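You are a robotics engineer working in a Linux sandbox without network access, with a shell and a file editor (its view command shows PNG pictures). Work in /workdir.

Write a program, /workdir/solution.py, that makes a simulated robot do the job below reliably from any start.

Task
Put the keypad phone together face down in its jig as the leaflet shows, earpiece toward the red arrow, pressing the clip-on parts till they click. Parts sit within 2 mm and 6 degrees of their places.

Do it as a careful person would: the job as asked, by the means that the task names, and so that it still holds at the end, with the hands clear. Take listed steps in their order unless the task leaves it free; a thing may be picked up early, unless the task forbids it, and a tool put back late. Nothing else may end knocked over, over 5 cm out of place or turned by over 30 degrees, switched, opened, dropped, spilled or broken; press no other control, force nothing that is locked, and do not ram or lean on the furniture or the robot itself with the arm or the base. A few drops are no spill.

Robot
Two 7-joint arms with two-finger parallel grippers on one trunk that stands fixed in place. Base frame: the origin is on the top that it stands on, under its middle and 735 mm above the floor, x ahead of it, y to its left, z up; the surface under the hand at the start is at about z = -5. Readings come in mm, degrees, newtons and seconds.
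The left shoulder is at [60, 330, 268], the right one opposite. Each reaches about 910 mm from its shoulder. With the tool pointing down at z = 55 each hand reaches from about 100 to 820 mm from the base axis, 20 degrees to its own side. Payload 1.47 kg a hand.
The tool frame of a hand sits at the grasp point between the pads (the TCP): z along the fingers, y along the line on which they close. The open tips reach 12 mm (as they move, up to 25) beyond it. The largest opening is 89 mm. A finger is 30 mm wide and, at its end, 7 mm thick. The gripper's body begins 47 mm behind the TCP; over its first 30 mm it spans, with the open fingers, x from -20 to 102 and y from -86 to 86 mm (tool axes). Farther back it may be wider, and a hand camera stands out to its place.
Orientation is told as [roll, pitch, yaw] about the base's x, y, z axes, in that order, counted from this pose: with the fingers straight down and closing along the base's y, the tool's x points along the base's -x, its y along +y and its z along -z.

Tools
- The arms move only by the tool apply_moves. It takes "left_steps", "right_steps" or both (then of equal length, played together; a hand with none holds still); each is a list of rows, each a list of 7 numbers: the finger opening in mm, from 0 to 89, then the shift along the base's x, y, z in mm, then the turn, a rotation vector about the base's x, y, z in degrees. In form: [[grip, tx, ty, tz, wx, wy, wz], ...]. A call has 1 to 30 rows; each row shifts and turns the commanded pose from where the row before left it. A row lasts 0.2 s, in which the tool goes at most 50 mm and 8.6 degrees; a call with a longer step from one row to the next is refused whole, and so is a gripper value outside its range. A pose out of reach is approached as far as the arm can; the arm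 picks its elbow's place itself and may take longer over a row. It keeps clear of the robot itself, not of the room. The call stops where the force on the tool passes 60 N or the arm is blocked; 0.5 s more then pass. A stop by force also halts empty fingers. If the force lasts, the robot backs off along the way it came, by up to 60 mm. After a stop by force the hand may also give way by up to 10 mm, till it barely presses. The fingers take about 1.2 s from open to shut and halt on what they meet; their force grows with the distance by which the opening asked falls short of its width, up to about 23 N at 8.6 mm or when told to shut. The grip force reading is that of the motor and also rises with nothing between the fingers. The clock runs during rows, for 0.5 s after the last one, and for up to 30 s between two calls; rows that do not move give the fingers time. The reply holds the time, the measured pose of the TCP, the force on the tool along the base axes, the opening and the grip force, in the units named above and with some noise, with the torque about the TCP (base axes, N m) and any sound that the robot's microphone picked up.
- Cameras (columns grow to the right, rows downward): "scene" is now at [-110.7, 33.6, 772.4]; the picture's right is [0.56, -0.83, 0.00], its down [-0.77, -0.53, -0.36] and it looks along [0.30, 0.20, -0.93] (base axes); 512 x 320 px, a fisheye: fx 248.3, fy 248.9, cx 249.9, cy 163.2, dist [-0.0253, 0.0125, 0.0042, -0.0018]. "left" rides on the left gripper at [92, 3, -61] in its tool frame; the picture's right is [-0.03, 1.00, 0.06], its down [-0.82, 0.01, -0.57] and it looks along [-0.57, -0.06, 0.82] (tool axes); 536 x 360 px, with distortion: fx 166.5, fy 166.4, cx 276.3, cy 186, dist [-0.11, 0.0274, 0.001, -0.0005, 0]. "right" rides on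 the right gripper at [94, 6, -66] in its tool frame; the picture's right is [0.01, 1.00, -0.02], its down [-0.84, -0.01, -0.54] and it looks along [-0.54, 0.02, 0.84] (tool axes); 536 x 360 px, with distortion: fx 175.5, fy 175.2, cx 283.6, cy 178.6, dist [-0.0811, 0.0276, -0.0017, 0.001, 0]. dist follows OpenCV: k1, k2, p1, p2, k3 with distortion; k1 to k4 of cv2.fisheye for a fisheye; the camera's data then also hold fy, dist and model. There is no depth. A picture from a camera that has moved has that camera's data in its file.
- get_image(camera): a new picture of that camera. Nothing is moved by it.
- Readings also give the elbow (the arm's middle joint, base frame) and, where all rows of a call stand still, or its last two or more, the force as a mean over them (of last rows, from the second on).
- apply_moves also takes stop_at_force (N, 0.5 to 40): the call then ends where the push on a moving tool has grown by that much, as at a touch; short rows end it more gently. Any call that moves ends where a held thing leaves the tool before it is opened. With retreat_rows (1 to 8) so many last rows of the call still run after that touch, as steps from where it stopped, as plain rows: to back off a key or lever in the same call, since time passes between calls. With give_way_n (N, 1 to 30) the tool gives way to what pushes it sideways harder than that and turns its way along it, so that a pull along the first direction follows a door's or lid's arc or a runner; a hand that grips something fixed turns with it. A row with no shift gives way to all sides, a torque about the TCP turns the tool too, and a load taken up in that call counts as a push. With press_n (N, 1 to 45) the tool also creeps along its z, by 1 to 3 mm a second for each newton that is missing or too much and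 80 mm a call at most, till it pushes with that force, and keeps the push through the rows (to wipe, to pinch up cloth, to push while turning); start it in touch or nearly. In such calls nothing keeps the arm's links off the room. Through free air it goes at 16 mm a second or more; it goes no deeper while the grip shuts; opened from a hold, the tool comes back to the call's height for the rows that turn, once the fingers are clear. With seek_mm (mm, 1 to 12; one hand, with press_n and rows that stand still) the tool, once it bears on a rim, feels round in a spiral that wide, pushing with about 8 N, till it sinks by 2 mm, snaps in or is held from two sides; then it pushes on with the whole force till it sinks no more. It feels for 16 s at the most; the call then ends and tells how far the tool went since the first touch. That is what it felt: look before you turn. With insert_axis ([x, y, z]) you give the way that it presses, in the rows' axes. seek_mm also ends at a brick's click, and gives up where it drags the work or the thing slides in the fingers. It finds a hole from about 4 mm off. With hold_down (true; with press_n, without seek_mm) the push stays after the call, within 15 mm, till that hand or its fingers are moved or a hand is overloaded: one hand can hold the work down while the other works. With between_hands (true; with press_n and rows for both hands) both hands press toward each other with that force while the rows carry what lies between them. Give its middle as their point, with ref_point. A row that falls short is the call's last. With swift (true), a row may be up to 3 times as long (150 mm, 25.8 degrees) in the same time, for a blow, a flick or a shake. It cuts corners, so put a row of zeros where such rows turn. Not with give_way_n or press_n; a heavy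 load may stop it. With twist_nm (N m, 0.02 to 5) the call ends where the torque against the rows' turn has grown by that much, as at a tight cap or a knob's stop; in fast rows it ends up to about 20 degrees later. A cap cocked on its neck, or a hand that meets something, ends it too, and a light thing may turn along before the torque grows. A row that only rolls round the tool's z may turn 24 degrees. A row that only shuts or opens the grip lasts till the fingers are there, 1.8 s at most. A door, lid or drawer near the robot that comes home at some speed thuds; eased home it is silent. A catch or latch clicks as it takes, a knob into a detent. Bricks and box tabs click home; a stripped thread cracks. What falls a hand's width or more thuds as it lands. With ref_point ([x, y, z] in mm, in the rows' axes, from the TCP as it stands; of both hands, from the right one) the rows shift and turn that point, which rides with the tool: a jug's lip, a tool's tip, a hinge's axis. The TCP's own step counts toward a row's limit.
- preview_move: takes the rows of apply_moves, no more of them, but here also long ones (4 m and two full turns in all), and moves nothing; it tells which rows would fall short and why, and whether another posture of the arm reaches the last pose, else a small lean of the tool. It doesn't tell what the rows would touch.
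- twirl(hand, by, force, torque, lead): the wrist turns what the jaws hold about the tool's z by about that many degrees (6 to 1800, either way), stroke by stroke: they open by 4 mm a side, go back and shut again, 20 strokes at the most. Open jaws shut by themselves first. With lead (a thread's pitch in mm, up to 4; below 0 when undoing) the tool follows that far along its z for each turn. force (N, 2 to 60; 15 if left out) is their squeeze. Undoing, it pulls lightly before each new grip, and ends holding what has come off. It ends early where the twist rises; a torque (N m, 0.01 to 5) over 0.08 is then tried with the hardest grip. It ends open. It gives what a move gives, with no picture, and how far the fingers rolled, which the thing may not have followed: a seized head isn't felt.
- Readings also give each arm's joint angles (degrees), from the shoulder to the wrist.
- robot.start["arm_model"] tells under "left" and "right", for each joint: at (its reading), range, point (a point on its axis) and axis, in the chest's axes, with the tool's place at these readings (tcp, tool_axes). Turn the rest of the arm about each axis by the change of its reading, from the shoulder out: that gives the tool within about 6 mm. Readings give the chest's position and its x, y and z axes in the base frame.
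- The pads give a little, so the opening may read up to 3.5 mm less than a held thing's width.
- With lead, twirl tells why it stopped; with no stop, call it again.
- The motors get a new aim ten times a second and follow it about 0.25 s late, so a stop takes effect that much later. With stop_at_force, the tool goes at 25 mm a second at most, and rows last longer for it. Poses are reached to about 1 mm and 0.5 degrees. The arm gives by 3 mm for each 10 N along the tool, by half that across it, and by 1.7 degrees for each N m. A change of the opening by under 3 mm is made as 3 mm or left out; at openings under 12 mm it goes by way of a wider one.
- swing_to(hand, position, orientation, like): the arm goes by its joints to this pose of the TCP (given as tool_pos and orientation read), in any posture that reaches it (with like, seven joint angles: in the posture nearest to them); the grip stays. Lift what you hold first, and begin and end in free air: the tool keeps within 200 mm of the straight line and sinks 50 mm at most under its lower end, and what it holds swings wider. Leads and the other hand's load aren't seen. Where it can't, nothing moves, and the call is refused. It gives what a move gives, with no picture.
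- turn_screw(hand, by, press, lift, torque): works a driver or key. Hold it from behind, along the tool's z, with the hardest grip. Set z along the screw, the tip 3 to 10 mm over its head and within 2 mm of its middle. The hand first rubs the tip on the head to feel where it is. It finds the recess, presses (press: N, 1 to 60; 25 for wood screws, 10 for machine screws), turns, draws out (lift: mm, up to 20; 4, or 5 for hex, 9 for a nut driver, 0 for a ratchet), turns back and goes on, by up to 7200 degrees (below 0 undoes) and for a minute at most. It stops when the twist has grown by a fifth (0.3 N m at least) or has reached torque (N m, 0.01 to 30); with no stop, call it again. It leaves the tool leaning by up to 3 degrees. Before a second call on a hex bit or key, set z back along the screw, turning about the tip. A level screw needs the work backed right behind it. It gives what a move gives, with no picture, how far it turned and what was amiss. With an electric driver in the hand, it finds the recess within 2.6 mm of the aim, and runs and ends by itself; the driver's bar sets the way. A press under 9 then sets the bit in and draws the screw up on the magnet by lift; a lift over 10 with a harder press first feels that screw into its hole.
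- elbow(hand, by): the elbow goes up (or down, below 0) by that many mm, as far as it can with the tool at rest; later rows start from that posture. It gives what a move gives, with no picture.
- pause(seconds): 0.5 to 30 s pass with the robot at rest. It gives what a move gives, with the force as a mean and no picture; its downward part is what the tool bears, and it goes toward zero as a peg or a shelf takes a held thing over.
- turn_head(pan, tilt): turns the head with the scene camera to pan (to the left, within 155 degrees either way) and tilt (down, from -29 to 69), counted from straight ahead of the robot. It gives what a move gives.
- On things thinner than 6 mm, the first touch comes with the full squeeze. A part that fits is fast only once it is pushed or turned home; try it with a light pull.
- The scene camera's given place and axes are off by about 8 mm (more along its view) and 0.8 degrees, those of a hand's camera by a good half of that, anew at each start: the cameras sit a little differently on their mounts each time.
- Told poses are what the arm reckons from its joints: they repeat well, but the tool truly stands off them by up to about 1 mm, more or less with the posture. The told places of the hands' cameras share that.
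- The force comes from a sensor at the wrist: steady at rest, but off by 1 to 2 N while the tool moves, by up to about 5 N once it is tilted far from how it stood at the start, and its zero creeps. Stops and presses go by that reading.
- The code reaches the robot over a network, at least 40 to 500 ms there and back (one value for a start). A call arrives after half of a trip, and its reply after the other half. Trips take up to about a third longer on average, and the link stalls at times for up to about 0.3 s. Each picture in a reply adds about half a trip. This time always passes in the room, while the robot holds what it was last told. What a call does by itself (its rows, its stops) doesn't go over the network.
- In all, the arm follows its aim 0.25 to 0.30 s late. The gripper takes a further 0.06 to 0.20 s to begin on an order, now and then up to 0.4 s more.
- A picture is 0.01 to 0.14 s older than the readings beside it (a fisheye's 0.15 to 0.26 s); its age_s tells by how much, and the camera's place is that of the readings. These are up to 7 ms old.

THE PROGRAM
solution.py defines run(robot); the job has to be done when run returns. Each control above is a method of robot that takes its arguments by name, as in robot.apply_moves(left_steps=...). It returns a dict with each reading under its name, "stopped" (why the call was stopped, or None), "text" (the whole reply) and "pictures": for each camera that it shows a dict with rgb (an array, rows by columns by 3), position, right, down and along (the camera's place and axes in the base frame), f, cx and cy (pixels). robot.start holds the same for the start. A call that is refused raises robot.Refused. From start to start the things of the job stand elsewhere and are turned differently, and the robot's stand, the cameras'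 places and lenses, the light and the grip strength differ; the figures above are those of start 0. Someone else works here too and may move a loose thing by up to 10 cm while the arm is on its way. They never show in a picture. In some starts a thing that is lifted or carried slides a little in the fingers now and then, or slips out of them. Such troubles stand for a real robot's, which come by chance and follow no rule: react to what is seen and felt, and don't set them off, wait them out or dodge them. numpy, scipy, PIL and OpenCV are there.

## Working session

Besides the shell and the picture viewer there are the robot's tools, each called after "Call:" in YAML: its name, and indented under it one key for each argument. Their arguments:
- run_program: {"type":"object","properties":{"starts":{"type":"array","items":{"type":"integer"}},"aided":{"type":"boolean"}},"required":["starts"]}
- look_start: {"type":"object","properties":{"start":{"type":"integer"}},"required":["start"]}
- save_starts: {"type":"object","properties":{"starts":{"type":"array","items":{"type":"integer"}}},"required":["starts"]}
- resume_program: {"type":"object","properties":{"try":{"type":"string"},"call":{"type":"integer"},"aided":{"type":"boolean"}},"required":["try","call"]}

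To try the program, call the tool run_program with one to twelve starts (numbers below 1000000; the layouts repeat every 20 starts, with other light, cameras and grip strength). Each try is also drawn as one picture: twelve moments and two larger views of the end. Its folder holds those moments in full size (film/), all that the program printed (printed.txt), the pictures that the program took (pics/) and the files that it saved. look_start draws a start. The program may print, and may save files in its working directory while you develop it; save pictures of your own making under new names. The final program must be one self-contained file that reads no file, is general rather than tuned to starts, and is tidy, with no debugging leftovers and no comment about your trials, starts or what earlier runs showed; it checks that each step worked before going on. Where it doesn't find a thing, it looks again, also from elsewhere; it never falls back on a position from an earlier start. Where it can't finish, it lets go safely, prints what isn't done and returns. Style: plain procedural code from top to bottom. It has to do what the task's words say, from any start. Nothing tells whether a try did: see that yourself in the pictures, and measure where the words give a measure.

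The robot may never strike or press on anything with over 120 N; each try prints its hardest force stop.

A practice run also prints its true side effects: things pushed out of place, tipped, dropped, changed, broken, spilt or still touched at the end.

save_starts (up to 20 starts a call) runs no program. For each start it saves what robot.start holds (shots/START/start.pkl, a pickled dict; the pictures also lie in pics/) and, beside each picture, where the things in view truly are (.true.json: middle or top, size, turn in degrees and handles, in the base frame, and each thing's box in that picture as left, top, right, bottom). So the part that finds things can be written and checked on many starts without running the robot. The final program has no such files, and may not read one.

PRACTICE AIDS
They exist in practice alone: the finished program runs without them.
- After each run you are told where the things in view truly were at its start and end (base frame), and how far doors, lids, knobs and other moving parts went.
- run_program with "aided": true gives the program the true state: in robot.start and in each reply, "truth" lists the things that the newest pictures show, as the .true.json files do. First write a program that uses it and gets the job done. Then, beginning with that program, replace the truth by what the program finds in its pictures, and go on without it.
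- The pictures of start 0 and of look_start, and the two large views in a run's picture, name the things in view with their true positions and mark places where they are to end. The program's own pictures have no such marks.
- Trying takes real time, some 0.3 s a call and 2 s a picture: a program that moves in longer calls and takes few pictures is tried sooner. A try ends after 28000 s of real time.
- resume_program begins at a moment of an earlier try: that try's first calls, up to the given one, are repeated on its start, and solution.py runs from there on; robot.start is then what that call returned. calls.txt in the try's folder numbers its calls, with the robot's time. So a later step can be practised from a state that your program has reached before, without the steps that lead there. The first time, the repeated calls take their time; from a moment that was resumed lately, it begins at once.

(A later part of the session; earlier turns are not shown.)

```bash
cd /workdir && ls && wc -l src/*.py && cat build.sh p.sh && cat src/a_head.py src/b_shapes.py
```

```text
build.sh
dev
p.sh
pics
runs
shots
solution.py
src
start0
    9 src/a_head.py
  124 src/b_shapes.py
  107 src/c_geom.py
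   36 src/c_table.py
  172 src/d_fit.py
   82 src/e_search.py
  140 src/f_motion.py
  117 src/g_look.py
  199 src/h_find.py
  355 src/i_job.py
   30 src/z_run.py
 1371 total
#!/bin/bash
# build.sh dev | final
cd /workdir
if [ "$1" = final ]; then cat src/*.py | grep -v '#D$' > solution.py; else cat src/*.py dev/debug.py $2 > solution.py; fi
python3 -m py_compile solution.py && wc -l solution.py; rm -rf __pycache__
#!/bin/bash
cat /workdir/runs/$1/printed.txt | sed 's/  */ /g; s/\[ /[/g; s/ \]/]/g; s/, /,/g; s/\([ \[-]\)0\./\1./g' | cut -c1-${2:-220}
"""Assemble the keypad phone face down in its jig, in the order of the leaflet."""
from itertools import product

import cv2
import numpy as np
from scipy import fft
from scipy.spatial import cKDTree
from scipy.spatial.transform import Rotation


# ---------------------------------------------------------------- shapes of the parts
# A part's frame: x across the phone, y toward the earpiece, z up from the part's foot (mm).

COLOURS = {
    "board": (118, 120, 123), "metal": (170, 170, 170), "white": (210, 207, 195), "grey": (148, 148, 148),
    "case": (62, 62, 66), "ridge": (68, 68, 72), "black": (38, 38, 38), "hole": (35, 35, 35),
    "red": (170, 40, 52), "green": (45, 130, 58), "circuit": (40, 88, 50), "orange": (200, 85, 35),
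    "amber": (180, 110, 35), "gold": (195, 150, 55), "yellow": (190, 150, 35), "blue": (45, 80, 160),
}
PAINTS = list(COLOURS)
HIDDEN, PALE, OWN = 1, 3 * PAINTS.index("case"), 3 * len(PAINTS)
WALL_SHADE = 0.6
PALETTE = np.array([np.multiply(colour, shade) for colour in 2 * list(COLOURS.values())
                    for shade in (1, WALL_SHADE, WALL_SHADE)], np.float32)


def outline(width, length, radius=0.0, x=0.0, y=0.0):
    """Counter-clockwise rounded rectangle, in short pieces so that a lens may bend its sides."""
    corners = []
    for quarter, (sx, sy) in enumerate([(1, 1), (-1, 1), (-1, -1), (1, -1)]):
        for angle in np.radians(90 * quarter + np.linspace(0, 90, 7 if radius else 1)):
            corners.append((x + sx * (width / 2 - radius) + radius * np.cos(angle),
                            y + sy * (length / 2 - radius) + radius * np.sin(angle)))
    corners = np.array(corners)
    return np.concatenate([np.linspace(a, b, int(np.ceil(np.linalg.norm(b - a) / 8 - 1e-6)), endpoint=False)
                           for a, b in zip(corners, np.roll(corners, -1, 0))])


def circle(radius, x=0.0, y=0.0):
    return outline(2 * radius, 2 * radius, radius, x, y)


def solid(colour, foot, top, *rings, holes=()):
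    """Upright prisms over the rings; with foot == top they are flat prints."""
    rings = [*rings, *(hole[::-1] for hole in holes)]
    ends = np.cumsum([len(ring) for ring in rings])
    following = np.concatenate([np.roll(indices, -1) for indices in np.split(np.arange(ends[-1]), ends[:-1])])
    return {"paint": PAINTS.index(colour), "foot": foot, "top": top,
            "points": np.concatenate(rings), "following": following, "breaks": ends[:-1]}


def edge_points(shape):
    """Points along the edges of a shape, 2 mm apart at most."""
    points = [(*(a + (b - a) * share), z)
              for part in shape for a, b in zip(part["points"], part["points"][part["following"]])
              for share in np.arange(0, 1, 2 / np.linalg.norm(b - a)) for z in {part["foot"], part["top"]}]
    return np.array(points)


def top_points(shape):
    """Points all over the tops of a shape, 4 mm apart."""
    points = []
    for part in shape:
        inside = np.zeros((200, 200), np.uint8)
        cv2.fillPoly(inside, np.split(np.round(part["points"] + 100).astype(np.int32), part["breaks"]), 1)
        points.append(np.insert(np.argwhere(cv2.erode(inside, None)[::4, ::4].T) * 4.0 - 100, 2, part["top"], 1))
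    return np.concatenate(points)


def jig_corner(sx, sy):
    ring = np.array([(28.6, 46.2), (33.7, 46.2), (33.7, 57), (33.7, 68.7), (23, 68.7), (12.2, 68.7),
                     (12.2, 63.6), (28.6, 63.6)]) * (sx, sy)
    return ring[::sx * sy]


PLATE, PEDESTAL = 16, 8
POSTS = [(-19, 55.7), (19, 55.7), (0, -56.5)]
SHAPES = {
    "jig": [
        solid("metal", 0, PLATE, outline(102.8, 170.8, 5.7)),
        solid("red", 16.2, 16.2, np.array([(-7.8, 73.1), (7.8, 73.1), (0, 83.1)])),
        solid("white", 16, 19, *(jig_corner(sx, sy) for sx in (-1, 1) for sy in (-1, 1)))],
    "front shell": [
        solid("case", 0, 2, outline(56, 126, 5),
              holes=[outline(43, 35, y=28.1), outline(40, 33, y=-33.5), circle(8, y=-4),
                     outline(10, 9, x=-17.5, y=-4), outline(10, 9, x=17.5, y=-4)]),
        solid("ridge", 2, 4, outline(56, 126, 5), outline(19.8, 10.8, y=55),
              holes=[outline(52, 122, 3), outline(17.2, 8.2, y=55)]),
        solid("ridge", 2, 10.5, *(circle(1.7, *post) for post in POSTS))],
    "red call key": [solid("red", 0, 2.4, outline(9, 8, 1)), solid("red", 2.4, 7.7, outline(13, 12, 1))],
    "green call key": [solid("green", 0, 2.4, outline(9, 8, 1)), solid("green", 2.4, 7.7, outline(13, 12, 1))],
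    "round menu key": [
        solid("grey", 0, 2.4, circle(7.5)), solid("grey", 2.4, 7.7, circle(9.5)), solid("black", 7.9, 7.9, circle(2))],
    "keypad": [
        solid("white", 0, 2.4, outline(39, 32, 1)),
        solid("white", 2.4, 7.7, outline(46, 38, 1)),
        solid("black", 7.9, 7.9, *(circle(1.6, 12.6 * i, 3.8 * j) for i in (-1, 0, 1) for j in (-3, -1, 1, 3))),
        solid("blue", 7.9, 7.9, outline(40, 2.5, y=16.75))],
    "display": [
        solid("black", 0, 2.4, outline(42, 34)),
        solid("metal", 2.4, 7.7, outline(45.8, 39.8, 0.5)),
        solid("white", 7.9, 7.9, outline(42, 10, y=13)),
        solid("amber", 7.9, 7.9, outline(18, 14.4, y=-12.2))],
    "earpiece": [solid("black", 0, 5.3, outline(16, 7, 0.8)), solid("gold", 5.6, 5.6, outline(12.3, 5))],
    "circuit board": [
        solid("circuit", 0, 1.6, outline(50, 120, 3), holes=[circle(2.5, *post) for post in POSTS]),
        solid("metal", 1.6, 3.2, outline(36, 48, y=2.1)),
        solid("white", 1.6, 3.6, outline(15.8, 15.8, y=45.2), outline(33.8, 17.8, y=-42),
              holes=[outline(13, 13, y=45.2), outline(31, 15, y=-42)])],
    "ringer speaker": [
        solid("black", 0, 5.3, outline(29.8, 13.8, 0.8)), solid("metal", 5.6, 5.6, outline(24.3, 10, 4.2))],
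    "camera": [
        solid("black", 0, 5.4, outline(12, 12, 0.6)), solid("metal", 5.4, 6, circle(4.3)),
        solid("hole", 6.1, 6.1, circle(2.9))],
    "rear frame": [
        solid("case", 0, 7.8, outline(56, 126, 5)),
        solid("gold", 8.1, 8.1, *(outline(2.5, 4.5, x=x, y=28.2) for x in (-4, 0, 4))),
        solid("ridge", 7.8, 10.8, *(outline(1.5, 9, x=x, y=y) for x in (-20.3, 20.3) for y in (-22.9, 27.1))),
        solid("ridge", 7.8, 13.2, outline(51, 28.9, 3, y=46.05), outline(51, 33.1, 3, y=-43.95)),
        solid("hole", 13.25, 13.25, circle(4.8, y=45.2), outline(22, 7, y=-42))],
    "battery": [
        solid("black", 0, 6, outline(38, 58, 1.3)),
        solid("white", 6.2, 6.2, outline(30.3, 29.4, y=-7.2)),
        solid("yellow", 6.2, 6.2, outline(36.4, 5.3, y=20.8)),
        solid("gold", 6.2, 6.2, *(outline(2.7, 3.7, x=x, y=26.5) for x in (-4, 0, 4)))],
    "back cover": [
        solid("orange", 0, 8, outline(56, 126, 5)),
        solid("hole", 8.05, 8.05, circle(5, y=45.2)),
        solid("black", 8.2, 8.2, *(outline(1.2, 10, x=3 * i, y=-42) for i in range(-3, 4)))],
}
EDGES = {name: edge_points(shape) for name, shape in SHAPES.items()}
SIZES = {name: points.max(0) * (2, 2, 1) for name, points in EDGES.items()}
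SURFACES = {name: np.concatenate([EDGES[name], top_points(shape)]) for name, shape in SHAPES.items()}
```

```bash
cd /workdir && cat src/c_geom.py src/c_table.py src/d_fit.py
```

```text
# ---------------------------------------------------------------- poses and projection

def pose(position=(0, 0, 0), turn=(0, 0, 0)):
    """4 x 4 pose from a position and a rotation vector in degrees."""
    matrix = np.eye(4)
    matrix[:3, :3] = Rotation.from_rotvec(turn, degrees=True).as_matrix()
    matrix[:3, 3] = position
    return matrix


def level_pose(position, yaw):
    return pose(position, (0, 0, yaw))


def moved(frame, step):
    """The frame after a shift and a turn (six numbers) along its own axes."""
    return frame @ pose(step[:3], step[3:])


def between(frame, other):
    """The six numbers that move the frame to the other one."""
    step = np.linalg.solve(frame, other)
    return np.r_[step[:3, 3], Rotation.from_matrix(step[:3, :3]).as_rotvec(degrees=True)]


def placed(frame, points):
    return np.asarray(points, float) @ frame[:3, :3].T + frame[:3, 3]


def at_height(points, z):
    return np.column_stack([points, np.broadcast_to(z, len(points))])


def wrapped(angle):
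    return (angle + 180) % 360 - 180


def yaw_of(frame):
    return np.degrees(np.arctan2(-frame[0, 1], frame[1, 1]))


def tilt_of(frame):
    return np.degrees(np.arccos(min(1.0, abs(frame[2, 2]))))


def middle_of(name, frame):
    return placed(frame, (0, 0, SIZES[name][2] / 2))


def lens(view, points):
    """Pixels of points given in the camera's frame."""
    depth = np.maximum(points[..., 2], 0.3 * np.hypot(points[..., 0], points[..., 1]) + 1e-6)
    x, y, k = points[..., 0] / depth, points[..., 1] / depth, view["dist"]
    r2 = x * x + y * y
    if view["model"] == "fisheye":
        angle = np.arctan(np.sqrt(r2))
        gain = angle * np.polyval([*k[3::-1], 1], angle ** 2) / np.sqrt(r2 + 1e-12)
        u, v = x * gain, y * gain
    else:
        edge = np.minimum(r2, 1.7 * (view["cx"] ** 2 + view["cy"] ** 2) / view["f"] ** 2)
        gain = np.polyval([k[4], k[1], k[0], 1], edge)
        u = x * gain + 2 * k[2] * x * y + k[3] * (r2 + 2 * x * x)
        v = y * gain + k[2] * (r2 + 2 * y * y) + 2 * k[3] * x * y
    return np.stack([view["f"] * u + view["cx"], view["fy"] * v + view["cy"]], -1)


def project(view, points):
    """Pixels of points given in the base frame."""
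    return lens(view, (points - view["pose"][:3, 3]) @ view["pose"][:3, :3])


def draw(things, to_pixels, eye, size):
    """Face labels of (name, pose) things seen from the eye.

    A label is 3 * paint, + 1 or 2 on side walls, + OWN on the last thing; it is HIDDEN where others cover
    that thing. Walls are cut into slices, and slices and lids are painted from the lowest up.
    """
    layers = []
    for index, (name, frame) in enumerate(things):
        sight = placed(np.linalg.inv(frame), eye)
        level = middle_of(name, frame)[2] + abs(SIZES[name][2] / 2 - sight[2])
        for part in SHAPES[name]:
            label = 3 * part["paint"] + OWN * (index == len(things) - 1)
            cuts = np.linspace(part["foot"], part["top"], 1 + int(np.ceil((part["top"] - part["foot"]) / 2.5)))
            ring, following = part["points"], part["following"]
            pixels = to_pixels(placed(frame, np.stack([at_height(ring, z) for z in cuts])))
            pixels = np.round(pixels * 16).astype(np.int32)
            side, line = ring[following] - ring, sight[:2] - ring
            facing = side[:, 1] * line[:, 0] > side[:, 0] * line[:, 1]
            across = np.abs(side[:, 0]) > np.abs(side[:, 1])
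            for lower, upper, z in zip(pixels, pixels[1:], (cuts[1:] + cuts[:-1]) / 2):
                walls = np.stack([upper, upper[following], lower[following], lower], 1)
                layers.append((level - abs(z - sight[2]), walls[facing & across], label + 1))
                layers.append((level - abs(z - sight[2]), walls[facing & ~across], label + 2))
            if not part["foot"] <= sight[2] <= part["top"]:
                end = -1 if sight[2] > part["top"] else 0
                if end or len(cuts) > 1:
                    layers.append((level - abs(cuts[end] - sight[2]), np.split(pixels[end], part["breaks"]), label))
    labels, own = np.zeros((2, *size[::-1]), np.uint8)
    for _, polygons, label in sorted(layers, key=lambda layer: layer[0]):
        if len(polygons):
            cv2.fillPoly(labels, polygons, label, shift=4)
            if label >= OWN and len(things) > 1:
                cv2.fillPoly(own, polygons, OWN, shift=4)
    labels[labels < own] = HIDDEN
    return labels


# ---------------------------------------------------------------- the steps of the leaflet

def fitting(host, seat, depth, tips, pat, jaws=(90, 270), repeats=360, shift=(0, 0), slack=6, lead=0, squeeze=0,
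            clips=False):
    """How a part goes in.

    host, seat: the part that guides it, and its place over the jig's plate; depth: how far it sinks in.
    tips, shift: how far above its foot and off its middle the fingers take it; jaws: their yaws.
    pat: the height, over its foot, at which shut fingers meet it; repeats: the turn after which it is the same.
    slack: how much the fingers may open at the seat; lead: how far ahead of it its way in begins.
    squeeze: how much a soft part may be narrowed; clips: whether it has to be pressed till it clicks.
    """
    return {"host": host, "seat": pose(np.add(seat, (0, 0, PLATE))), "depth": depth, "tips": tips, "pat": pat,
            "jaws": jaws, "repeats": repeats, "shift": shift, "slack": slack, "lead": lead,
            "squeeze": squeeze, "clips": clips}


STEPS = {
    "front shell": fitting("jig", (0, 0, 0), 3, 0.7, 2),
    "red call key": fitting("front shell", (-17.5, -4, 0), 2, 2.2, 7.7, jaws=(0, 180), repeats=180, shift=(8, 0)),
    "green call key": fitting("front shell", (17.5, -4, 0), 2, 2.2, 7.7, jaws=(0, 180), repeats=180, shift=(-8, 0)),
    "round menu key": fitting("front shell", (0, -4, 0), 2, 2.2, 7.7, jaws=(0, 180), repeats=30),
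    "keypad": fitting("front shell", (0, -33.5, 0), 2, 4.1, 7.7, squeeze=1.5),
    "display": fitting("front shell", (0, 28.1, 0), 2, 4, 7.7),
    "earpiece": fitting("front shell", (0, 55, 2), 2, 2, 5.3, jaws=(90,), repeats=180, shift=(0, 9.5), slack=3,
                        lead=20),
    "circuit board": fitting("front shell", (0, 0, 7.7), 3, -2, 3.2),
    "ringer speaker": fitting("circuit board", (0, -42, 9.3), 2, 2, 5.3, repeats=180),
    "camera": fitting("circuit board", (0, 45.2, 9.3), 2, 2, 6, repeats=90),
    "rear frame": fitting("front shell", (0, 0, 4), 5, 0.7, 7.8, clips=True),
    "battery": fitting("rear frame", (0, 2.1, 11.7), 5.4, 0.7, 6),
    "back cover": fitting("rear frame", (0, 0, 11.7), 5.4, 0.7, 8, clips=True),
}
HOSTS = {step["host"] for step in STEPS.values()}


# ---------------------------------------------------------------- fitting a shape to pictures

TILE = 4


def coverage(view, things, low, size, shrink):
    """The faces that things show in a window of the picture, and how much of each pixel they fill."""
    fine = int(np.clip(np.sqrt(5e5 / size.prod()), 3, 8))
    labels = draw(things, lambda points: (project(view, points) - low + 0.5) * fine / shrink - 0.5,
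                  view["pose"][:3, 3], size * fine)
    faces = np.flatnonzero(np.bincount(labels[::3, ::3].ravel()))
    blur = np.hypot(view["blur"] / shrink, 0.6)
    shares = [cv2.resize(cv2.compare(labels, int(face), cv2.CMP_EQ), size, interpolation=cv2.INTER_AREA)
              for face in faces]
    return faces, np.stack([cv2.GaussianBlur(share / np.float32(255), (0, 0), blur) for share in shares])


def edge_tiles(view, name, frame, around, shrink):
    """Small tiles along the edges of a part: their pixels and the faces that should show in them."""
    pixels = project(view, placed(frame, EDGES[name]))
    low = np.maximum(pixels.min(0).astype(int) - 2 * TILE * shrink, 0)
    size = (np.minimum(pixels.max(0).astype(int) + 3 * TILE * shrink, view["clear"].shape[::-1]) - low) // shrink
    if size.min() < 4 * TILE:
        return None
    faces, shares = coverage(view, [*around, (name, frame)], low, size, shrink)
    window = np.s_[low[1]:low[1] + size[1] * shrink, low[0]:low[0] + size[0] * shrink]
    rgb, clear = (cv2.resize(view[key][window].astype(np.float32), size, interpolation=cv2.INTER_AREA)
                  for key in ("rgb", "clear"))
    own, clear = shares[faces >= OWN], clear - 0.5 * shares[faces == HIDDEN].sum(0)
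    mixed = (1 - (own ** 2).sum(0) - (1 - own.sum(0)) ** 2) * (clear > 0.99)

    rim, cell = TILE + 1, int(np.clip(np.sqrt(size.prod()) / 22, 3, 7))
    nx, ny = (size - 2 * rim) // cell
    cells = mixed[rim:rim + ny * cell, rim:rim + nx * cell].reshape(ny, cell, nx, cell).swapaxes(1, 2)
    row, column = np.nonzero(cells.max((2, 3)) > 0.4)
    if len(row) < 3:
        return None
    best = cells[row, column].reshape(len(row), -1).argmax(1)
    row, column = row * cell + best // cell + rim, column * cell + best % cell + rim

    dy, dx = np.mgrid[-TILE:TILE + 1, -TILE:TILE + 1].reshape(2, -1)
    y, x = row[:, None] + dy, column[:, None] + dx
    weight = ((clear[y, x] > 0.99) * np.exp(-(dx ** 2 + dy ** 2) / (2 * TILE ** 2)))[..., None].astype(np.float32)
    chief = np.argsort(-shares[:, y[:, ::2], x[:, ::2]].sum(2), axis=0)[:7].T
    steps = np.arange(-rim, rim + 1)
    blocks = shares[chief[:, None, None], (row[:, None] + steps)[..., None, None],
                    (column[:, None] + steps)[:, None, :, None]]
    inner, across, down = (block.reshape(len(row), len(dx), -1) for block in (
        blocks[:, 1:-1, 1:-1], (blocks[:, 1:-1, 2:] - blocks[:, 1:-1, :-2]) / 2,
        (blocks[:, 2:, 1:-1] - blocks[:, :-2, 1:-1]) / 2))
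    is_own = (faces[chief] >= OWN)[:, None]
    behind = inner * ~is_own / ((inner * ~is_own).sum(2, keepdims=True) + 1e-4)
    slopes = [(behind * (slope * is_own).sum(2, keepdims=True) - slope * is_own) * weight for slope in (across, down)]

    distances = np.linalg.norm(placed(frame, EDGES[name]) - view["pose"][:3, 3], axis=1)
    centres = low + (np.column_stack([column, row]) + 0.5) * shrink - 0.5
    nearest = cKDTree(at_height(pixels, np.sqrt(distances - distances.min()))).query(at_height(centres, 0))[1]
    return {"faces": faces[chief], "weight": weight, "shares": inner * weight, "slopes": slopes,
            "rgb": cv2.GaussianBlur(rgb, (0, 0), 0.6)[y, x] * weight, "points": EDGES[name][nearest]}


def face_colours(tiles):
    """For the faces of each tile, the colours that explain all tiles best; walls are darker than tops."""
    paints = np.unique(tiles["faces"] // 3)
    tie = (tiles["faces"][..., None] // 3 == paints) * np.where(tiles["faces"] % 3, WALL_SHADE, 1)[..., None]
    mix, rgb = (tiles["shares"] @ tie.astype(np.float32)).reshape(-1, len(paints)), tiles["rgb"].reshape(-1, 3)
    usual = PALETTE[3 * paints] * rgb.sum(0) / (mix @ PALETTE[3 * paints]).sum(0)
    return (tie @ np.linalg.solve(mix.T @ mix + np.eye(len(paints)), mix.T @ rgb + usual)).astype(np.float32)


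def tones(rgb):
    """Brightness and two hues, on a scale where a change of the light only adds a constant."""
    return np.log(rgb + np.float32(25)) @ np.array([[1, 2, 1], [1, -2, 1], [1, 0, -2]], np.float32) / 3


def likeness(tiles):
    """How much the tiles look like the drawn part: about 0.9 where it is, under 0.5 where it isn't."""
    weight = tiles["weight"]
    seen, drawn = (tones(rgb / (weight + 1e-6)) for rgb in (tiles["rgb"], tiles["shares"] @ PALETTE[tiles["faces"]]))
    weight = weight ** 2 / (weight ** 2).sum(1, keepdims=True)
    seen, drawn = (values - (values * weight).sum(1, keepdims=True) for values in (seen, drawn))
    contrast, found = (np.sqrt((values ** 2 * weight).sum((1, 2))) + 1e-4 for values in (drawn, seen))
    match = (seen * drawn * weight).sum((1, 2)) / contrast / np.maximum(found, 0.4 * contrast)
    # Sun, shade and glare can reverse an edge between two pale faces.
    pale = (tiles["shares"] * (tiles["faces"] % OWN >= PALE)[:, None]).max((1, 2)) < 0.2
    match = np.maximum(match, -0.8 * match * pale)
    return np.average(match, weights=np.minimum(contrast, 0.15) ** 2)


def edge_marks(view, name, frame, around=(), shrink=1):
    """Compare the drawn part with the picture, tile by tile.

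    Each tile has colours of its own, so shade and glare do little harm. It yields a point of the
    part, the pixel where that point is seen, and a 2 x 2 weight (the inverse of its uncertainty).
    """
    tiles = edge_tiles(view, name, frame, around, shrink)
    if tiles is None:
        return None
    shares, rgb, count = tiles["shares"], tiles["rgb"], len(tiles["rgb"])
    usual = face_colours(tiles)
    stiffness = np.eye(usual.shape[1], dtype=np.float32) * (32 / (np.abs(usual).max(2, keepdims=True) + 24)) ** 2
    solver = np.linalg.inv(shares.swapaxes(1, 2) @ shares + stiffness) @ shares.swapaxes(1, 2)
    colours = usual + solver @ (rgb - shares @ usual)
    rest = (rgb - shares @ colours).reshape(count, -1, 1)
    slopes = [slope @ colours for slope in tiles["slopes"]]
    free = np.stack([(slope - shares @ (solver @ slope)).reshape(count, -1) for slope in slopes], 2)
    slopes = np.stack([slope.reshape(count, -1) for slope in slopes], 1)

    firmness, area = slopes @ free, 3 * (tiles["weight"] ** 2).sum(1, keepdims=True)
    damping = 0.02 * np.trace(firmness, axis1=1, axis2=2)[:, None, None] + (rest ** 2).sum(1, keepdims=True) / area + 1
    shift = np.linalg.solve(firmness + damping * np.eye(2), slopes @ rest)
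    noise = ((rest - free @ shift) ** 2).sum(1) / area[:, 0] + 1
    values, axes = np.linalg.eigh(firmness)
    values = np.maximum(values - 0.05 * values[:, 1:], 1e-6) / (20 * noise)
    sureness = np.sqrt(values / (1 + 0.12 ** 2 * values)) / shrink
    return {"view": view, "points": tiles["points"], "weights": sureness[..., None] * axes.swapaxes(1, 2),
            "pixels": project(view, placed(frame, tiles["points"])) + shrink * shift[..., 0],
            "noise": np.log(noise).mean()}


def mark_errors(marks, frame, view=None):
    offsets = project(view or marks["view"], placed(frame, marks["points"])) - marks["pixels"]
    return (marks["weights"] @ offsets[..., None])[..., 0]


def robust_step(errors_at, start, leeway):
    """Parameters near zero (within the leeway) that make most of the errors small."""
    values, prior = np.array(start, float), np.diag(1 / np.square(leeway))
    errors = errors_at(values)
    slopes = np.stack([(errors_at(values + 0.01 * axis) - errors) / 0.01 for axis in np.eye(len(values))], 2)
    step = np.zeros(len(values))
    for _ in range(8):
        size = np.linalg.norm(errors + slopes @ step, axis=1)
        trust = 1 / (1 + (size / max(1.5, 1.5 * np.median(size))) ** 2)
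        weighted = (slopes * trust[:, None, None]).reshape(-1, len(values)).T
        firmness = weighted @ slopes.reshape(-1, len(values)) + prior
        step = -np.linalg.solve(firmness, weighted @ errors.ravel() + prior @ values)
    return values + step


def fit(views, name, guess, leeway, around=(), stages=(2, 2, 1, 1, 1, 1, 1), riders=()):
    """The pose, within about the leeway (mm, degrees) of the guess, at which a thing meets the pictures.

    The things around it stay where they are; the riders move with it, and their edges count too.
    """
    pivot, step = level_pose(middle_of(name, guess), yaw_of(guess)), np.zeros(6)
    group = {member: np.linalg.solve(pivot, frame) for member, frame in [(name, guess), *riders]}
    for shrink in stages:
        poses = {member: moved(pivot, step) @ inside for member, inside in group.items()}
        marks = [(edge_marks(view, member, poses[member], [*around, *others(poses, member)], shrink), group[member])
                 for view in views for member in group]
        marks = [pair for pair in marks if pair[0]]
        if not marks:
            continue
        last, step = step, robust_step(
            lambda s: np.concatenate([mark_errors(mark, moved(pivot, s) @ inside) for mark, inside in marks]),
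            step, leeway)
        if shrink == 1 and np.abs((step - last) * (1, 1, 1, *[SIZES[name].max() / 115] * 3)).max() < 0.04:
            break
    return moved(pivot, step) @ group[name]


def others(poses, name):
    return [pair for pair in poses.items() if pair[0] != name]


def agreement(views, name, frame, around=(), shrink=1):
    """The mean likeness of a part over the views that show it."""
    tiles = [edge_tiles(view, name, frame, around, shrink) for view in views]
    return np.mean([likeness(tile) for tile in tiles if tile] or [0])
```

```bash
cd /workdir && cat src/e_search.py src/f_motion.py src/g_look.py
```

```text
# ---------------------------------------------------------------- searching pictures for a part

def edges_of(rgb):
    """The slopes of the tones, evened out so that strong edges don't drown faint ones."""
    slopes = np.dstack(np.gradient(cv2.GaussianBlur(tones(rgb), (0, 0), 0.6), axis=(0, 1)))
    return slopes / ((slopes ** 2).sum(2, keepdims=True) + 0.001) ** 0.25


def plan_view(view, centre, cells, pitch):
    """Edges in a level square around the centre as a picture shows it, and where it does show it."""
    fine = 3 if pitch > 1.5 else 2
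    steps = ((np.arange(cells * fine) + 0.5) / fine - cells / 2) * pitch
    pixels = project(view, centre + np.dstack([*np.meshgrid(steps, steps), np.zeros((len(steps),) * 2)]))
    layers = np.dstack([view["rgb"], view["clear"]]).astype(np.float32)
    layers = cv2.remap(layers, pixels.astype(np.float32), None, cv2.INTER_LINEAR)
    layers = cv2.resize(layers, (cells, cells), interpolation=cv2.INTER_AREA)
    return edges_of(layers[..., :3]), cv2.erode(layers[..., 3], np.ones((5, 5))) > 0.99


def template(view, name, frame, centre, cells, pitch, ground):
    """Edges of a part as plan_view would show it, and the patch that is worth comparing."""
    eye = view["pose"][:3, 3]

    def to_cells(points):
        spots = eye + (points - eye) * (centre[2] - eye[2]) / (points[..., 2:] - eye[2])
        return ((spots - centre)[..., :2] / pitch + cells / 2) * 3 - 0.5

    labels = draw([(name, frame)], to_cells, eye, (3 * cells,) * 2)
    blur = np.hypot(view["blur"], 0.5) * np.linalg.norm(centre - eye) / view["f"] / pitch
    rgb = PALETTE[np.maximum(labels, 3 * PAINTS.index(ground))]
    rgb = cv2.GaussianBlur(cv2.resize(rgb, (cells, cells), interpolation=cv2.INTER_AREA), (0, 0), blur)
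    margin = cv2.getStructuringElement(cv2.MORPH_ELLIPSE, (2 * round(2 + 2 / pitch) + 1,) * 2)
    return edges_of(rgb), cv2.dilate(labels[1::3, 1::3], margin) > 0


def spectra(values, shown, cells):
    layers = np.dstack([values, (values ** 2).sum(2), np.ones(shown.shape, np.float32)]) * shown[..., None]
    return fft.rfft2(np.moveaxis(layers, 2, 0), (cells, cells))


def match_map(picture, model, patch, cells):
    """For each shift of the template, how much of the picture it explains, and whether enough is in view."""
    valid = cells - len(patch) + 1
    area, shared, seen, expected = fft.irfft2(
        np.stack([picture[-1] * model[-1], (picture[:-2] * model[:-2]).sum(0), picture[-2] * model[-1],
                  picture[-1] * model[-2]]), (cells, cells))[:, :valid, :valid]
    return shared / np.sqrt(np.maximum(np.maximum(seen, 0.5 * expected) * expected, 1e-6)), area > 0.7 * patch.sum()


def search(views, name, spot, radius, floors, turns, count, ground="board", apart=1):
    """The best distinct (score, pose) pairs of a part near a spot, on one of the floors, in one of the turns."""
    length = np.linalg.norm(SIZES[name])
    pitch = np.clip(max(length / 55, radius / 70), 0.7, 3)
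    small = int(1.25 * length / pitch) + 10
    cells = fft.next_fast_len(small + int(2 * radius / pitch), real=True)
    pictures, found = {}, []
    for turn in turns:
        body = placed(turn, EDGES[name])
        rise = 2 * round(np.ptp(body[:, 2]) * 0.4)
        frame = pose(np.r_[spot[:2], floors[0]] - np.r_[middle_of(name, turn)[:2], body[:, 2].min()]) @ turn
        drawings = [template(view, name, frame, np.r_[spot[:2], floors[0] + rise], small, pitch, ground)
                    for view in views]
        drawings = [(spectra(drawn, patch, cells).conj(), patch) for drawn, patch in drawings]
        for floor in floors:
            if floor + rise not in pictures:
                pictures[floor + rise] = [spectra(*plan_view(view, np.r_[spot[:2], floor + rise], cells, pitch), cells)
                                          for view in views]
            scores, shown = np.stack([match_map(picture, *drawing, cells)
                                      for picture, drawing in zip(pictures[floor + rise], drawings)], 1)
            scores = (scores * shown).sum(0) / (0.85 * shown.sum(0) + 0.15 * len(views))
            for _ in range(count):
                _, score, _, peak = cv2.minMaxLoc(scores)
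                found.append((score, pose((*np.subtract(peak, (cells - small) / 2) * pitch, floor - floors[0])) @ frame))
                cv2.circle(scores, peak, int(12 / pitch), 0, -1)
    best = []
    for score, frame in sorted(found, key=lambda pair: -pair[0]):
        steps = [between(other, frame) for _, other in best]
        if len(best) < count and all(np.linalg.norm(step / (12, 12, 30, 40, 40, 40)) > apart for step in steps):
            best.append((score, frame))
    return best


# ---------------------------------------------------------------- moving the arms
# A hand's frame lies at its TCP and has the base's axes while roll, pitch and yaw are zero:
# the fingers hang along -z and close along y, and the camera stands toward -x.

SIDES = {"left": 1, "right": -1}
SHOULDERS = {hand: np.array([60, 330 * side]) for hand, side in SIDES.items()}
NEAREST, FARTHEST = 228, 740
TABLE_Z = -5
ROW_TIME = 0.2
PLAY = np.array([1, 1, 1, 0.5, 0.5, 0.5])


class Trouble(Exception):
    """A step did not go as planned."""


class Missing(Trouble):
    """A part was looked for in vain."""


def tip_reach(opening):
    """How far the finger tips reach beyond the TCP; they swing on 55 mm links."""
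    return np.sqrt(55 ** 2 - (opening / 2 - 9.04) ** 2) - 30.04


def hand_pose(cell, hand):
    turn = Rotation.from_euler("xyz", cell["reading"][f"{hand}_orientation"], degrees=True)
    return pose(cell["reading"][f"{hand}_tool_pos"], turn.as_rotvec(degrees=True))


def force_on(cell, hand):
    return np.array(cell["reading"][f"{hand}_force"])


def opening_of(cell, hand):
    return cell["reading"][f"{hand}_grip_width"]


def reach_of(hand, point):
    return np.linalg.norm(point[:2] - SHOULDERS[hand])


def bearing_of(hand, point):
    return np.degrees(np.arctan2(*(point[:2] - SHOULDERS[hand])[::-1]))


def twist_of(hand, frame):
    """The wrist's turn from the middle of its range, which ends near 175 degrees either way."""
    return wrapped(yaw_of(frame) - bearing_of(hand, frame[:3, 3]) - 180)


def path_to(cell, hand, start, goal, speed):
    """Poses, a row apart, along the straight line to the goal; the wrist turns the way it has room to."""
    turn = wrapped(yaw_of(goal) - yaw_of(start))
    if abs(turn) > 20:
        joint = SIDES[hand] * cell["reading"][f"{hand}_joint angles"][6]
        turn = (twist_of(hand, goal) - joint - wrapped(twist_of(hand, start) - joint)
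                + bearing_of(hand, goal[:3, 3]) - bearing_of(hand, start[:3, 3]))
    leans = [between(level_pose((0, 0, 0), yaw_of(frame)), frame)[3:] for frame in (start, goal)]
    shift, lean = goal[:3, 3] - start[:3, 3], leans[1] - leans[0]
    rows = max(np.linalg.norm(shift) / (speed * ROW_TIME), (abs(turn) + np.linalg.norm(lean)) / 8, 1)
    return [level_pose(start[:3, 3] + share * shift, yaw_of(start) + share * turn) @ pose(turn=leans[0] + share * lean)
            for share in np.linspace(0, 1, int(np.ceil(rows)) + 1)[1:]]


def follow(cell, hand, path, touch=None):
    """Play the poses as rows. With a touch force (N), stop at a touch and tell whether there was one."""
    options = {"stop_at_force": touch} if touch else {}
    for first in range(0, len(path), 30):
        poses = [cell["aim"][hand], *path[first:first + 30]]
        rows = [np.r_[cell["grip"][hand], b[:3, 3] - a[:3, 3],
                      Rotation.from_matrix(b[:3, :3] @ a[:3, :3].T).as_rotvec(degrees=True)].tolist()
                for a, b in zip(poses, poses[1:])]
        reply = cell["reading"] = cell["robot"].apply_moves(**{f"{hand}_steps": rows}, **options)
        cell["clicks"] += "click" in reply["text"]
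        aim, reached = poses[-1], hand_pose(cell, hand)
        touched = bool(reply["stopped"]) and "as much as was asked" in reply["text"]
        if touched:
            line = aim[:3, 3] - poses[0][:3, 3]
            share = np.clip((reached[:3, 3] - poses[0][:3, 3]) @ line / (line @ line + 1e-9), 0, 1)
            aim = moved(poses[0], share * between(poses[0], aim))
        elif reply["stopped"] or "out of reach" in reply["text"]:
            cell["aim"][hand] = reached
            if not reply["stopped"]:
                cell["barred"].append((hand, poses[-1]))
            raise Trouble(reply["stopped"] or f"the {hand} hand fell short of its aim")
        # The arm misses its aim within its play; gentle descents learn by how much, other moves only what is beyond.
        miss = between(aim, reached) * (np.linalg.norm(force_on(cell, hand)) < 5)
        cell["aim"][hand] = moved(aim, miss - np.clip(miss, -PLAY, PLAY) * (0.6 if touch else 1))
        if touched:
            return True
    return False


def move(cell, hand, goal, speed=200, touch=None, rest=0):
    """Go straight to the goal at a speed in mm/s, and stand still there for so many rows."""
    return follow(cell, hand, path_to(cell, hand, cell["aim"][hand], goal, speed) + [goal] * rest, touch)


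def raised(frame, by):
    return pose((0, 0, by)) @ frame


def at_level(frame, z):
    return raised(frame, z - frame[2, 3])


def set_grip(cell, hand, opening):
    cell["grip"][hand] = float(np.clip(opening, 0, 89))
    move(cell, hand, cell["aim"][hand])


def hop(cell, hand, goal):
    """Take the empty hand to the goal over the top of everything on the bench."""
    start = cell["aim"][hand]
    safe = cell["floor"] + 45 + tip_reach(min(opening_of(cell, hand), cell["grip"][hand]))
    if start[2, 3] < safe - 3:
        move(cell, hand, at_level(start, safe), 60)
    move(cell, hand, at_level(goal, max(safe, goal[2, 3])), rest=2)
    if goal[2, 3] < safe:
        move(cell, hand, goal, 40, rest=1)


def park(cell, hand):
    """Take the hand up and to its own side, out of the other one's way."""
    side = SIDES[hand]
    if cell["aim"][hand][2, 3] < 170:
        hop(cell, hand, at_level(cell["aim"][hand], 170))
    move(cell, hand, level_pose((410, 70 + 330 * side, 330), 90 * side))


def use(cell, hand):
    """Let this hand work; the other one makes room first."""
    if cell["working"] not in (None, hand):
        park(cell, cell["working"])
    cell["working"], cell["floor"] = hand, cell["floors"].get(hand, cell["floor"])
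    if "jig" in cell["places"]:
        cell["places"]["jig"] = at_level(cell["places"]["jig"], cell["floor"])


# ---------------------------------------------------------------- pictures and calibration

LIKELY, SURE, PLAIN = 0.58, 0.72, 0.88


def gripper_boxes(opening):
    """The lowest and the highest corners of boxes that hold the fingers and the gripper's body."""
    half, tip = opening / 2, -tip_reach(opening)
    boxes = [(15, half, half + 7.5, 0, 24), (16, half, half + 12.5, 20, 44), (19, half - 3, half + 22, 39, 62),
             (22, -1, 90, 58, 75)]
    return [((-width, min(side * inner, side * outer), tip + low), (width, max(side * inner, side * outer), tip + high))
            for width, inner, outer, low, high in boxes for side in (-1, 1)]


def finger_mask(view, hand, opening, margin):
    """The pixels of a hand camera that the gripper leaves free."""
    mask = np.ones(view["rgb"].shape[:2], np.uint8)
    for low, high in gripper_boxes(opening):
        corners = list(product(*zip(np.subtract(low, margin), np.add(high, margin))))
        cv2.fillConvexPoly(mask, cv2.convexHull(np.round(project(view, placed(hand, corners))).astype(np.int32)), 0)
    return cv2.erode(mask, np.ones((3, 3), np.uint8)) > 0


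def take_view(cell, hand):
    """A picture from a hand's camera, with its place corrected by the calibration."""
    picture = cell["robot"].get_image(camera=hand)["pictures"][hand]
    told = pose(picture["position"], Rotation.from_matrix(
        np.column_stack([picture["right"], picture["down"], picture["along"]])).as_rotvec(degrees=True))
    view = {key: picture[key] for key in ("rgb", "f", "fy", "cx", "cy", "dist", "model")}
    view.update(pose=moved(told, cell["mount"].get(hand, np.zeros(6))), blur=cell["blur"][hand])
    view["clear"] = finger_mask(view, hand_pose(cell, hand), opening_of(cell, hand), 0.3 if hand in cell["mount"] else 6)
    view.update(told=told, hand=hand, tool=hand_pose(cell, hand), opening=opening_of(cell, hand)); keep(view)  #D
    return view


def turns_about_z(step, span=360, base=np.eye(4)):
    return [level_pose((0, 0, 0), yaw) @ base for yaw in np.arange(-span / 2, span / 2, step)]


def find_jig(cell, hand):
    """Look for the jig from high up, from one place after another."""
    for x, y, yaw in [(340, 0, 90), (300, 0, 180), (340, 0, 270), (360, 150, 90), (360, -150, 270)]:
        hop(cell, hand, level_pose((x, y, 170), yaw * SIDES[hand] if y == 0 else yaw))
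        view = take_view(cell, hand)
        guesses = search([view], "jig", np.array([x, y]), 160, [cell["floor"]], turns_about_z(3), 6)
        poses = [fit([view], "jig", guess, (9, 9, 12, 0.3, 0.3, 5), stages=(3, 3, 2, 2, 1, 1)) for _, guess in guesses]
        scores = [agreement([view], "jig", frame) for frame in poses]
        say("find_jig", np.array([g[0] for g in guesses]), np.array(scores), off("jig", poses[np.argmax(scores)]))  #D
        if max(scores) > SURE:
            return poses[np.argmax(scores)]
    raise Trouble("the jig is nowhere to be seen")


def solve_mount(views, jigs, jig):
    """The camera's offset on its bracket and the jig's pose that make all views of the jig agree."""
    values = np.zeros(12)
    for repeat in range(4):
        marks = [edge_marks({**view, "pose": moved(view["pose"], values[:6])}, "jig",
                            moved(jig, values[6:]) if repeat else seen) for view, seen in zip(views, jigs)]
        for _ in range(2):
            values = robust_step(lambda v: np.concatenate([
                mark_errors(mark, moved(jig, v[6:]), {**view, "pose": moved(view["pose"], v[:6])})
                for view, mark in zip(views, marks) if mark]), values, (9, 9, 15, 1, 1, 1, 20, 20, 0.001, 0.002, 0.002, 5))
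    return values[:6], moved(jig, values[6:])


def calibrate(cell, hand):
    """Feel the height of the jig, then learn from views all round it how the hand's camera really sits."""
    use(cell, hand)
    jig = find_jig(cell, hand)
    over = level_pose((*jig[:2, 3], cell["floor"] + 65), yaw_of(cell["aim"][hand]))
    cell["grip"][hand] = 20
    hop(cell, hand, over)
    if not move(cell, hand, raised(over, -45), 10, touch=3):
        raise Trouble("the jig isn't where it was seen")
    move(cell, hand, raised(cell["aim"][hand], 2), 10)
    move(cell, hand, raised(cell["aim"][hand], -5), 2.5, touch=2.5)
    cell["floor"] = cell["floors"][hand] = hand_pose(cell, hand)[2, 3] - tip_reach(opening_of(cell, hand)) - PLATE
    move(cell, hand, over, 60)
    cell["grip"][hand] = 89

    views, jigs = [], []
    for turn, ahead, height in [(90, 35, 70), (90, 45, 130), (180, 10, 70), (180, 40, 110), (270, 35, 70),
                                (270, 0, 110), (15, 10, 70)]:
        spot = level_pose((*jig[:2, 3], cell["floor"] + height), turn * SIDES[hand]) @ pose((ahead, 0, 0))
        hop(cell, hand, spot)
        view = take_view(cell, hand)
        guess = search([view], "jig", jig[:3, 3], 30, [jig[2, 3]], turns_about_z(2, 8, jig), 1)[0][1]
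        seen = fit([view], "jig", guess, (9, 9, 9, 0.5, 0.5, 3), stages=(4, 4, 3, 2, 2))
        say("   cal", round(agreement([view], "jig", seen, shrink=2), 2), off("jig", guess)) if agreement([view], "jig", seen, shrink=2) < 0.8 else 0  #D
        if agreement([view], "jig", seen, shrink=2) > SURE:
            views.append(view)
            jigs.append(seen)
    if len(views) < 5:
        raise Trouble(f"the {hand} camera doesn't see the jig well enough")
    mount, jig = solve_mount(views, jigs, level_pose((*jig[:2, 3], cell["floor"]), yaw_of(jig)))
    views = [{**view, "pose": moved(view["pose"], mount)} for view in views]
    cell["mount"][hand], cell["places"]["jig"] = mount, level_pose(jig[:3, 3], yaw_of(jig))
    cell["blur"][hand] = min(np.arange(0.4, 1.7, 0.2), key=lambda blur: sum(
        edge_marks({**view, "blur": blur}, "jig", jig)["noise"] for view in views[1:4:2]))
    say("calibrated", hand, mount, "f", round(views[0]["f"]), "blur", round(cell["blur"][hand], 1), "jig", off("jig", jig), "floor", round(cell["floor"], 1))  #D
    say("   per view", *[between(jig, fit([v], "jig", jig, (3, 3, .001, .001, .001, 3), stages=(1, 1)))[[0, 1, 5]] for v in views])  #D


def sweep(cell, hand, outward):
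    """Views of this hand's half of the bench."""
    use(cell, hand)
    views, cell["grip"][hand] = [], 89
    for aside in (100, 205, 310) if outward else (250, 145, 40):
        spot = placed(cell["bench"], (-SIDES[hand] * aside, 10, 125))
        while reach_of(hand, spot) < NEAREST + 15:
            spot[0] += 5
        hop(cell, hand, level_pose(spot, yaw_of(cell["bench"]) + 90 + SIDES[hand] * (90 if outward else -90)))
        views.append(take_view(cell, hand))
    return views
```

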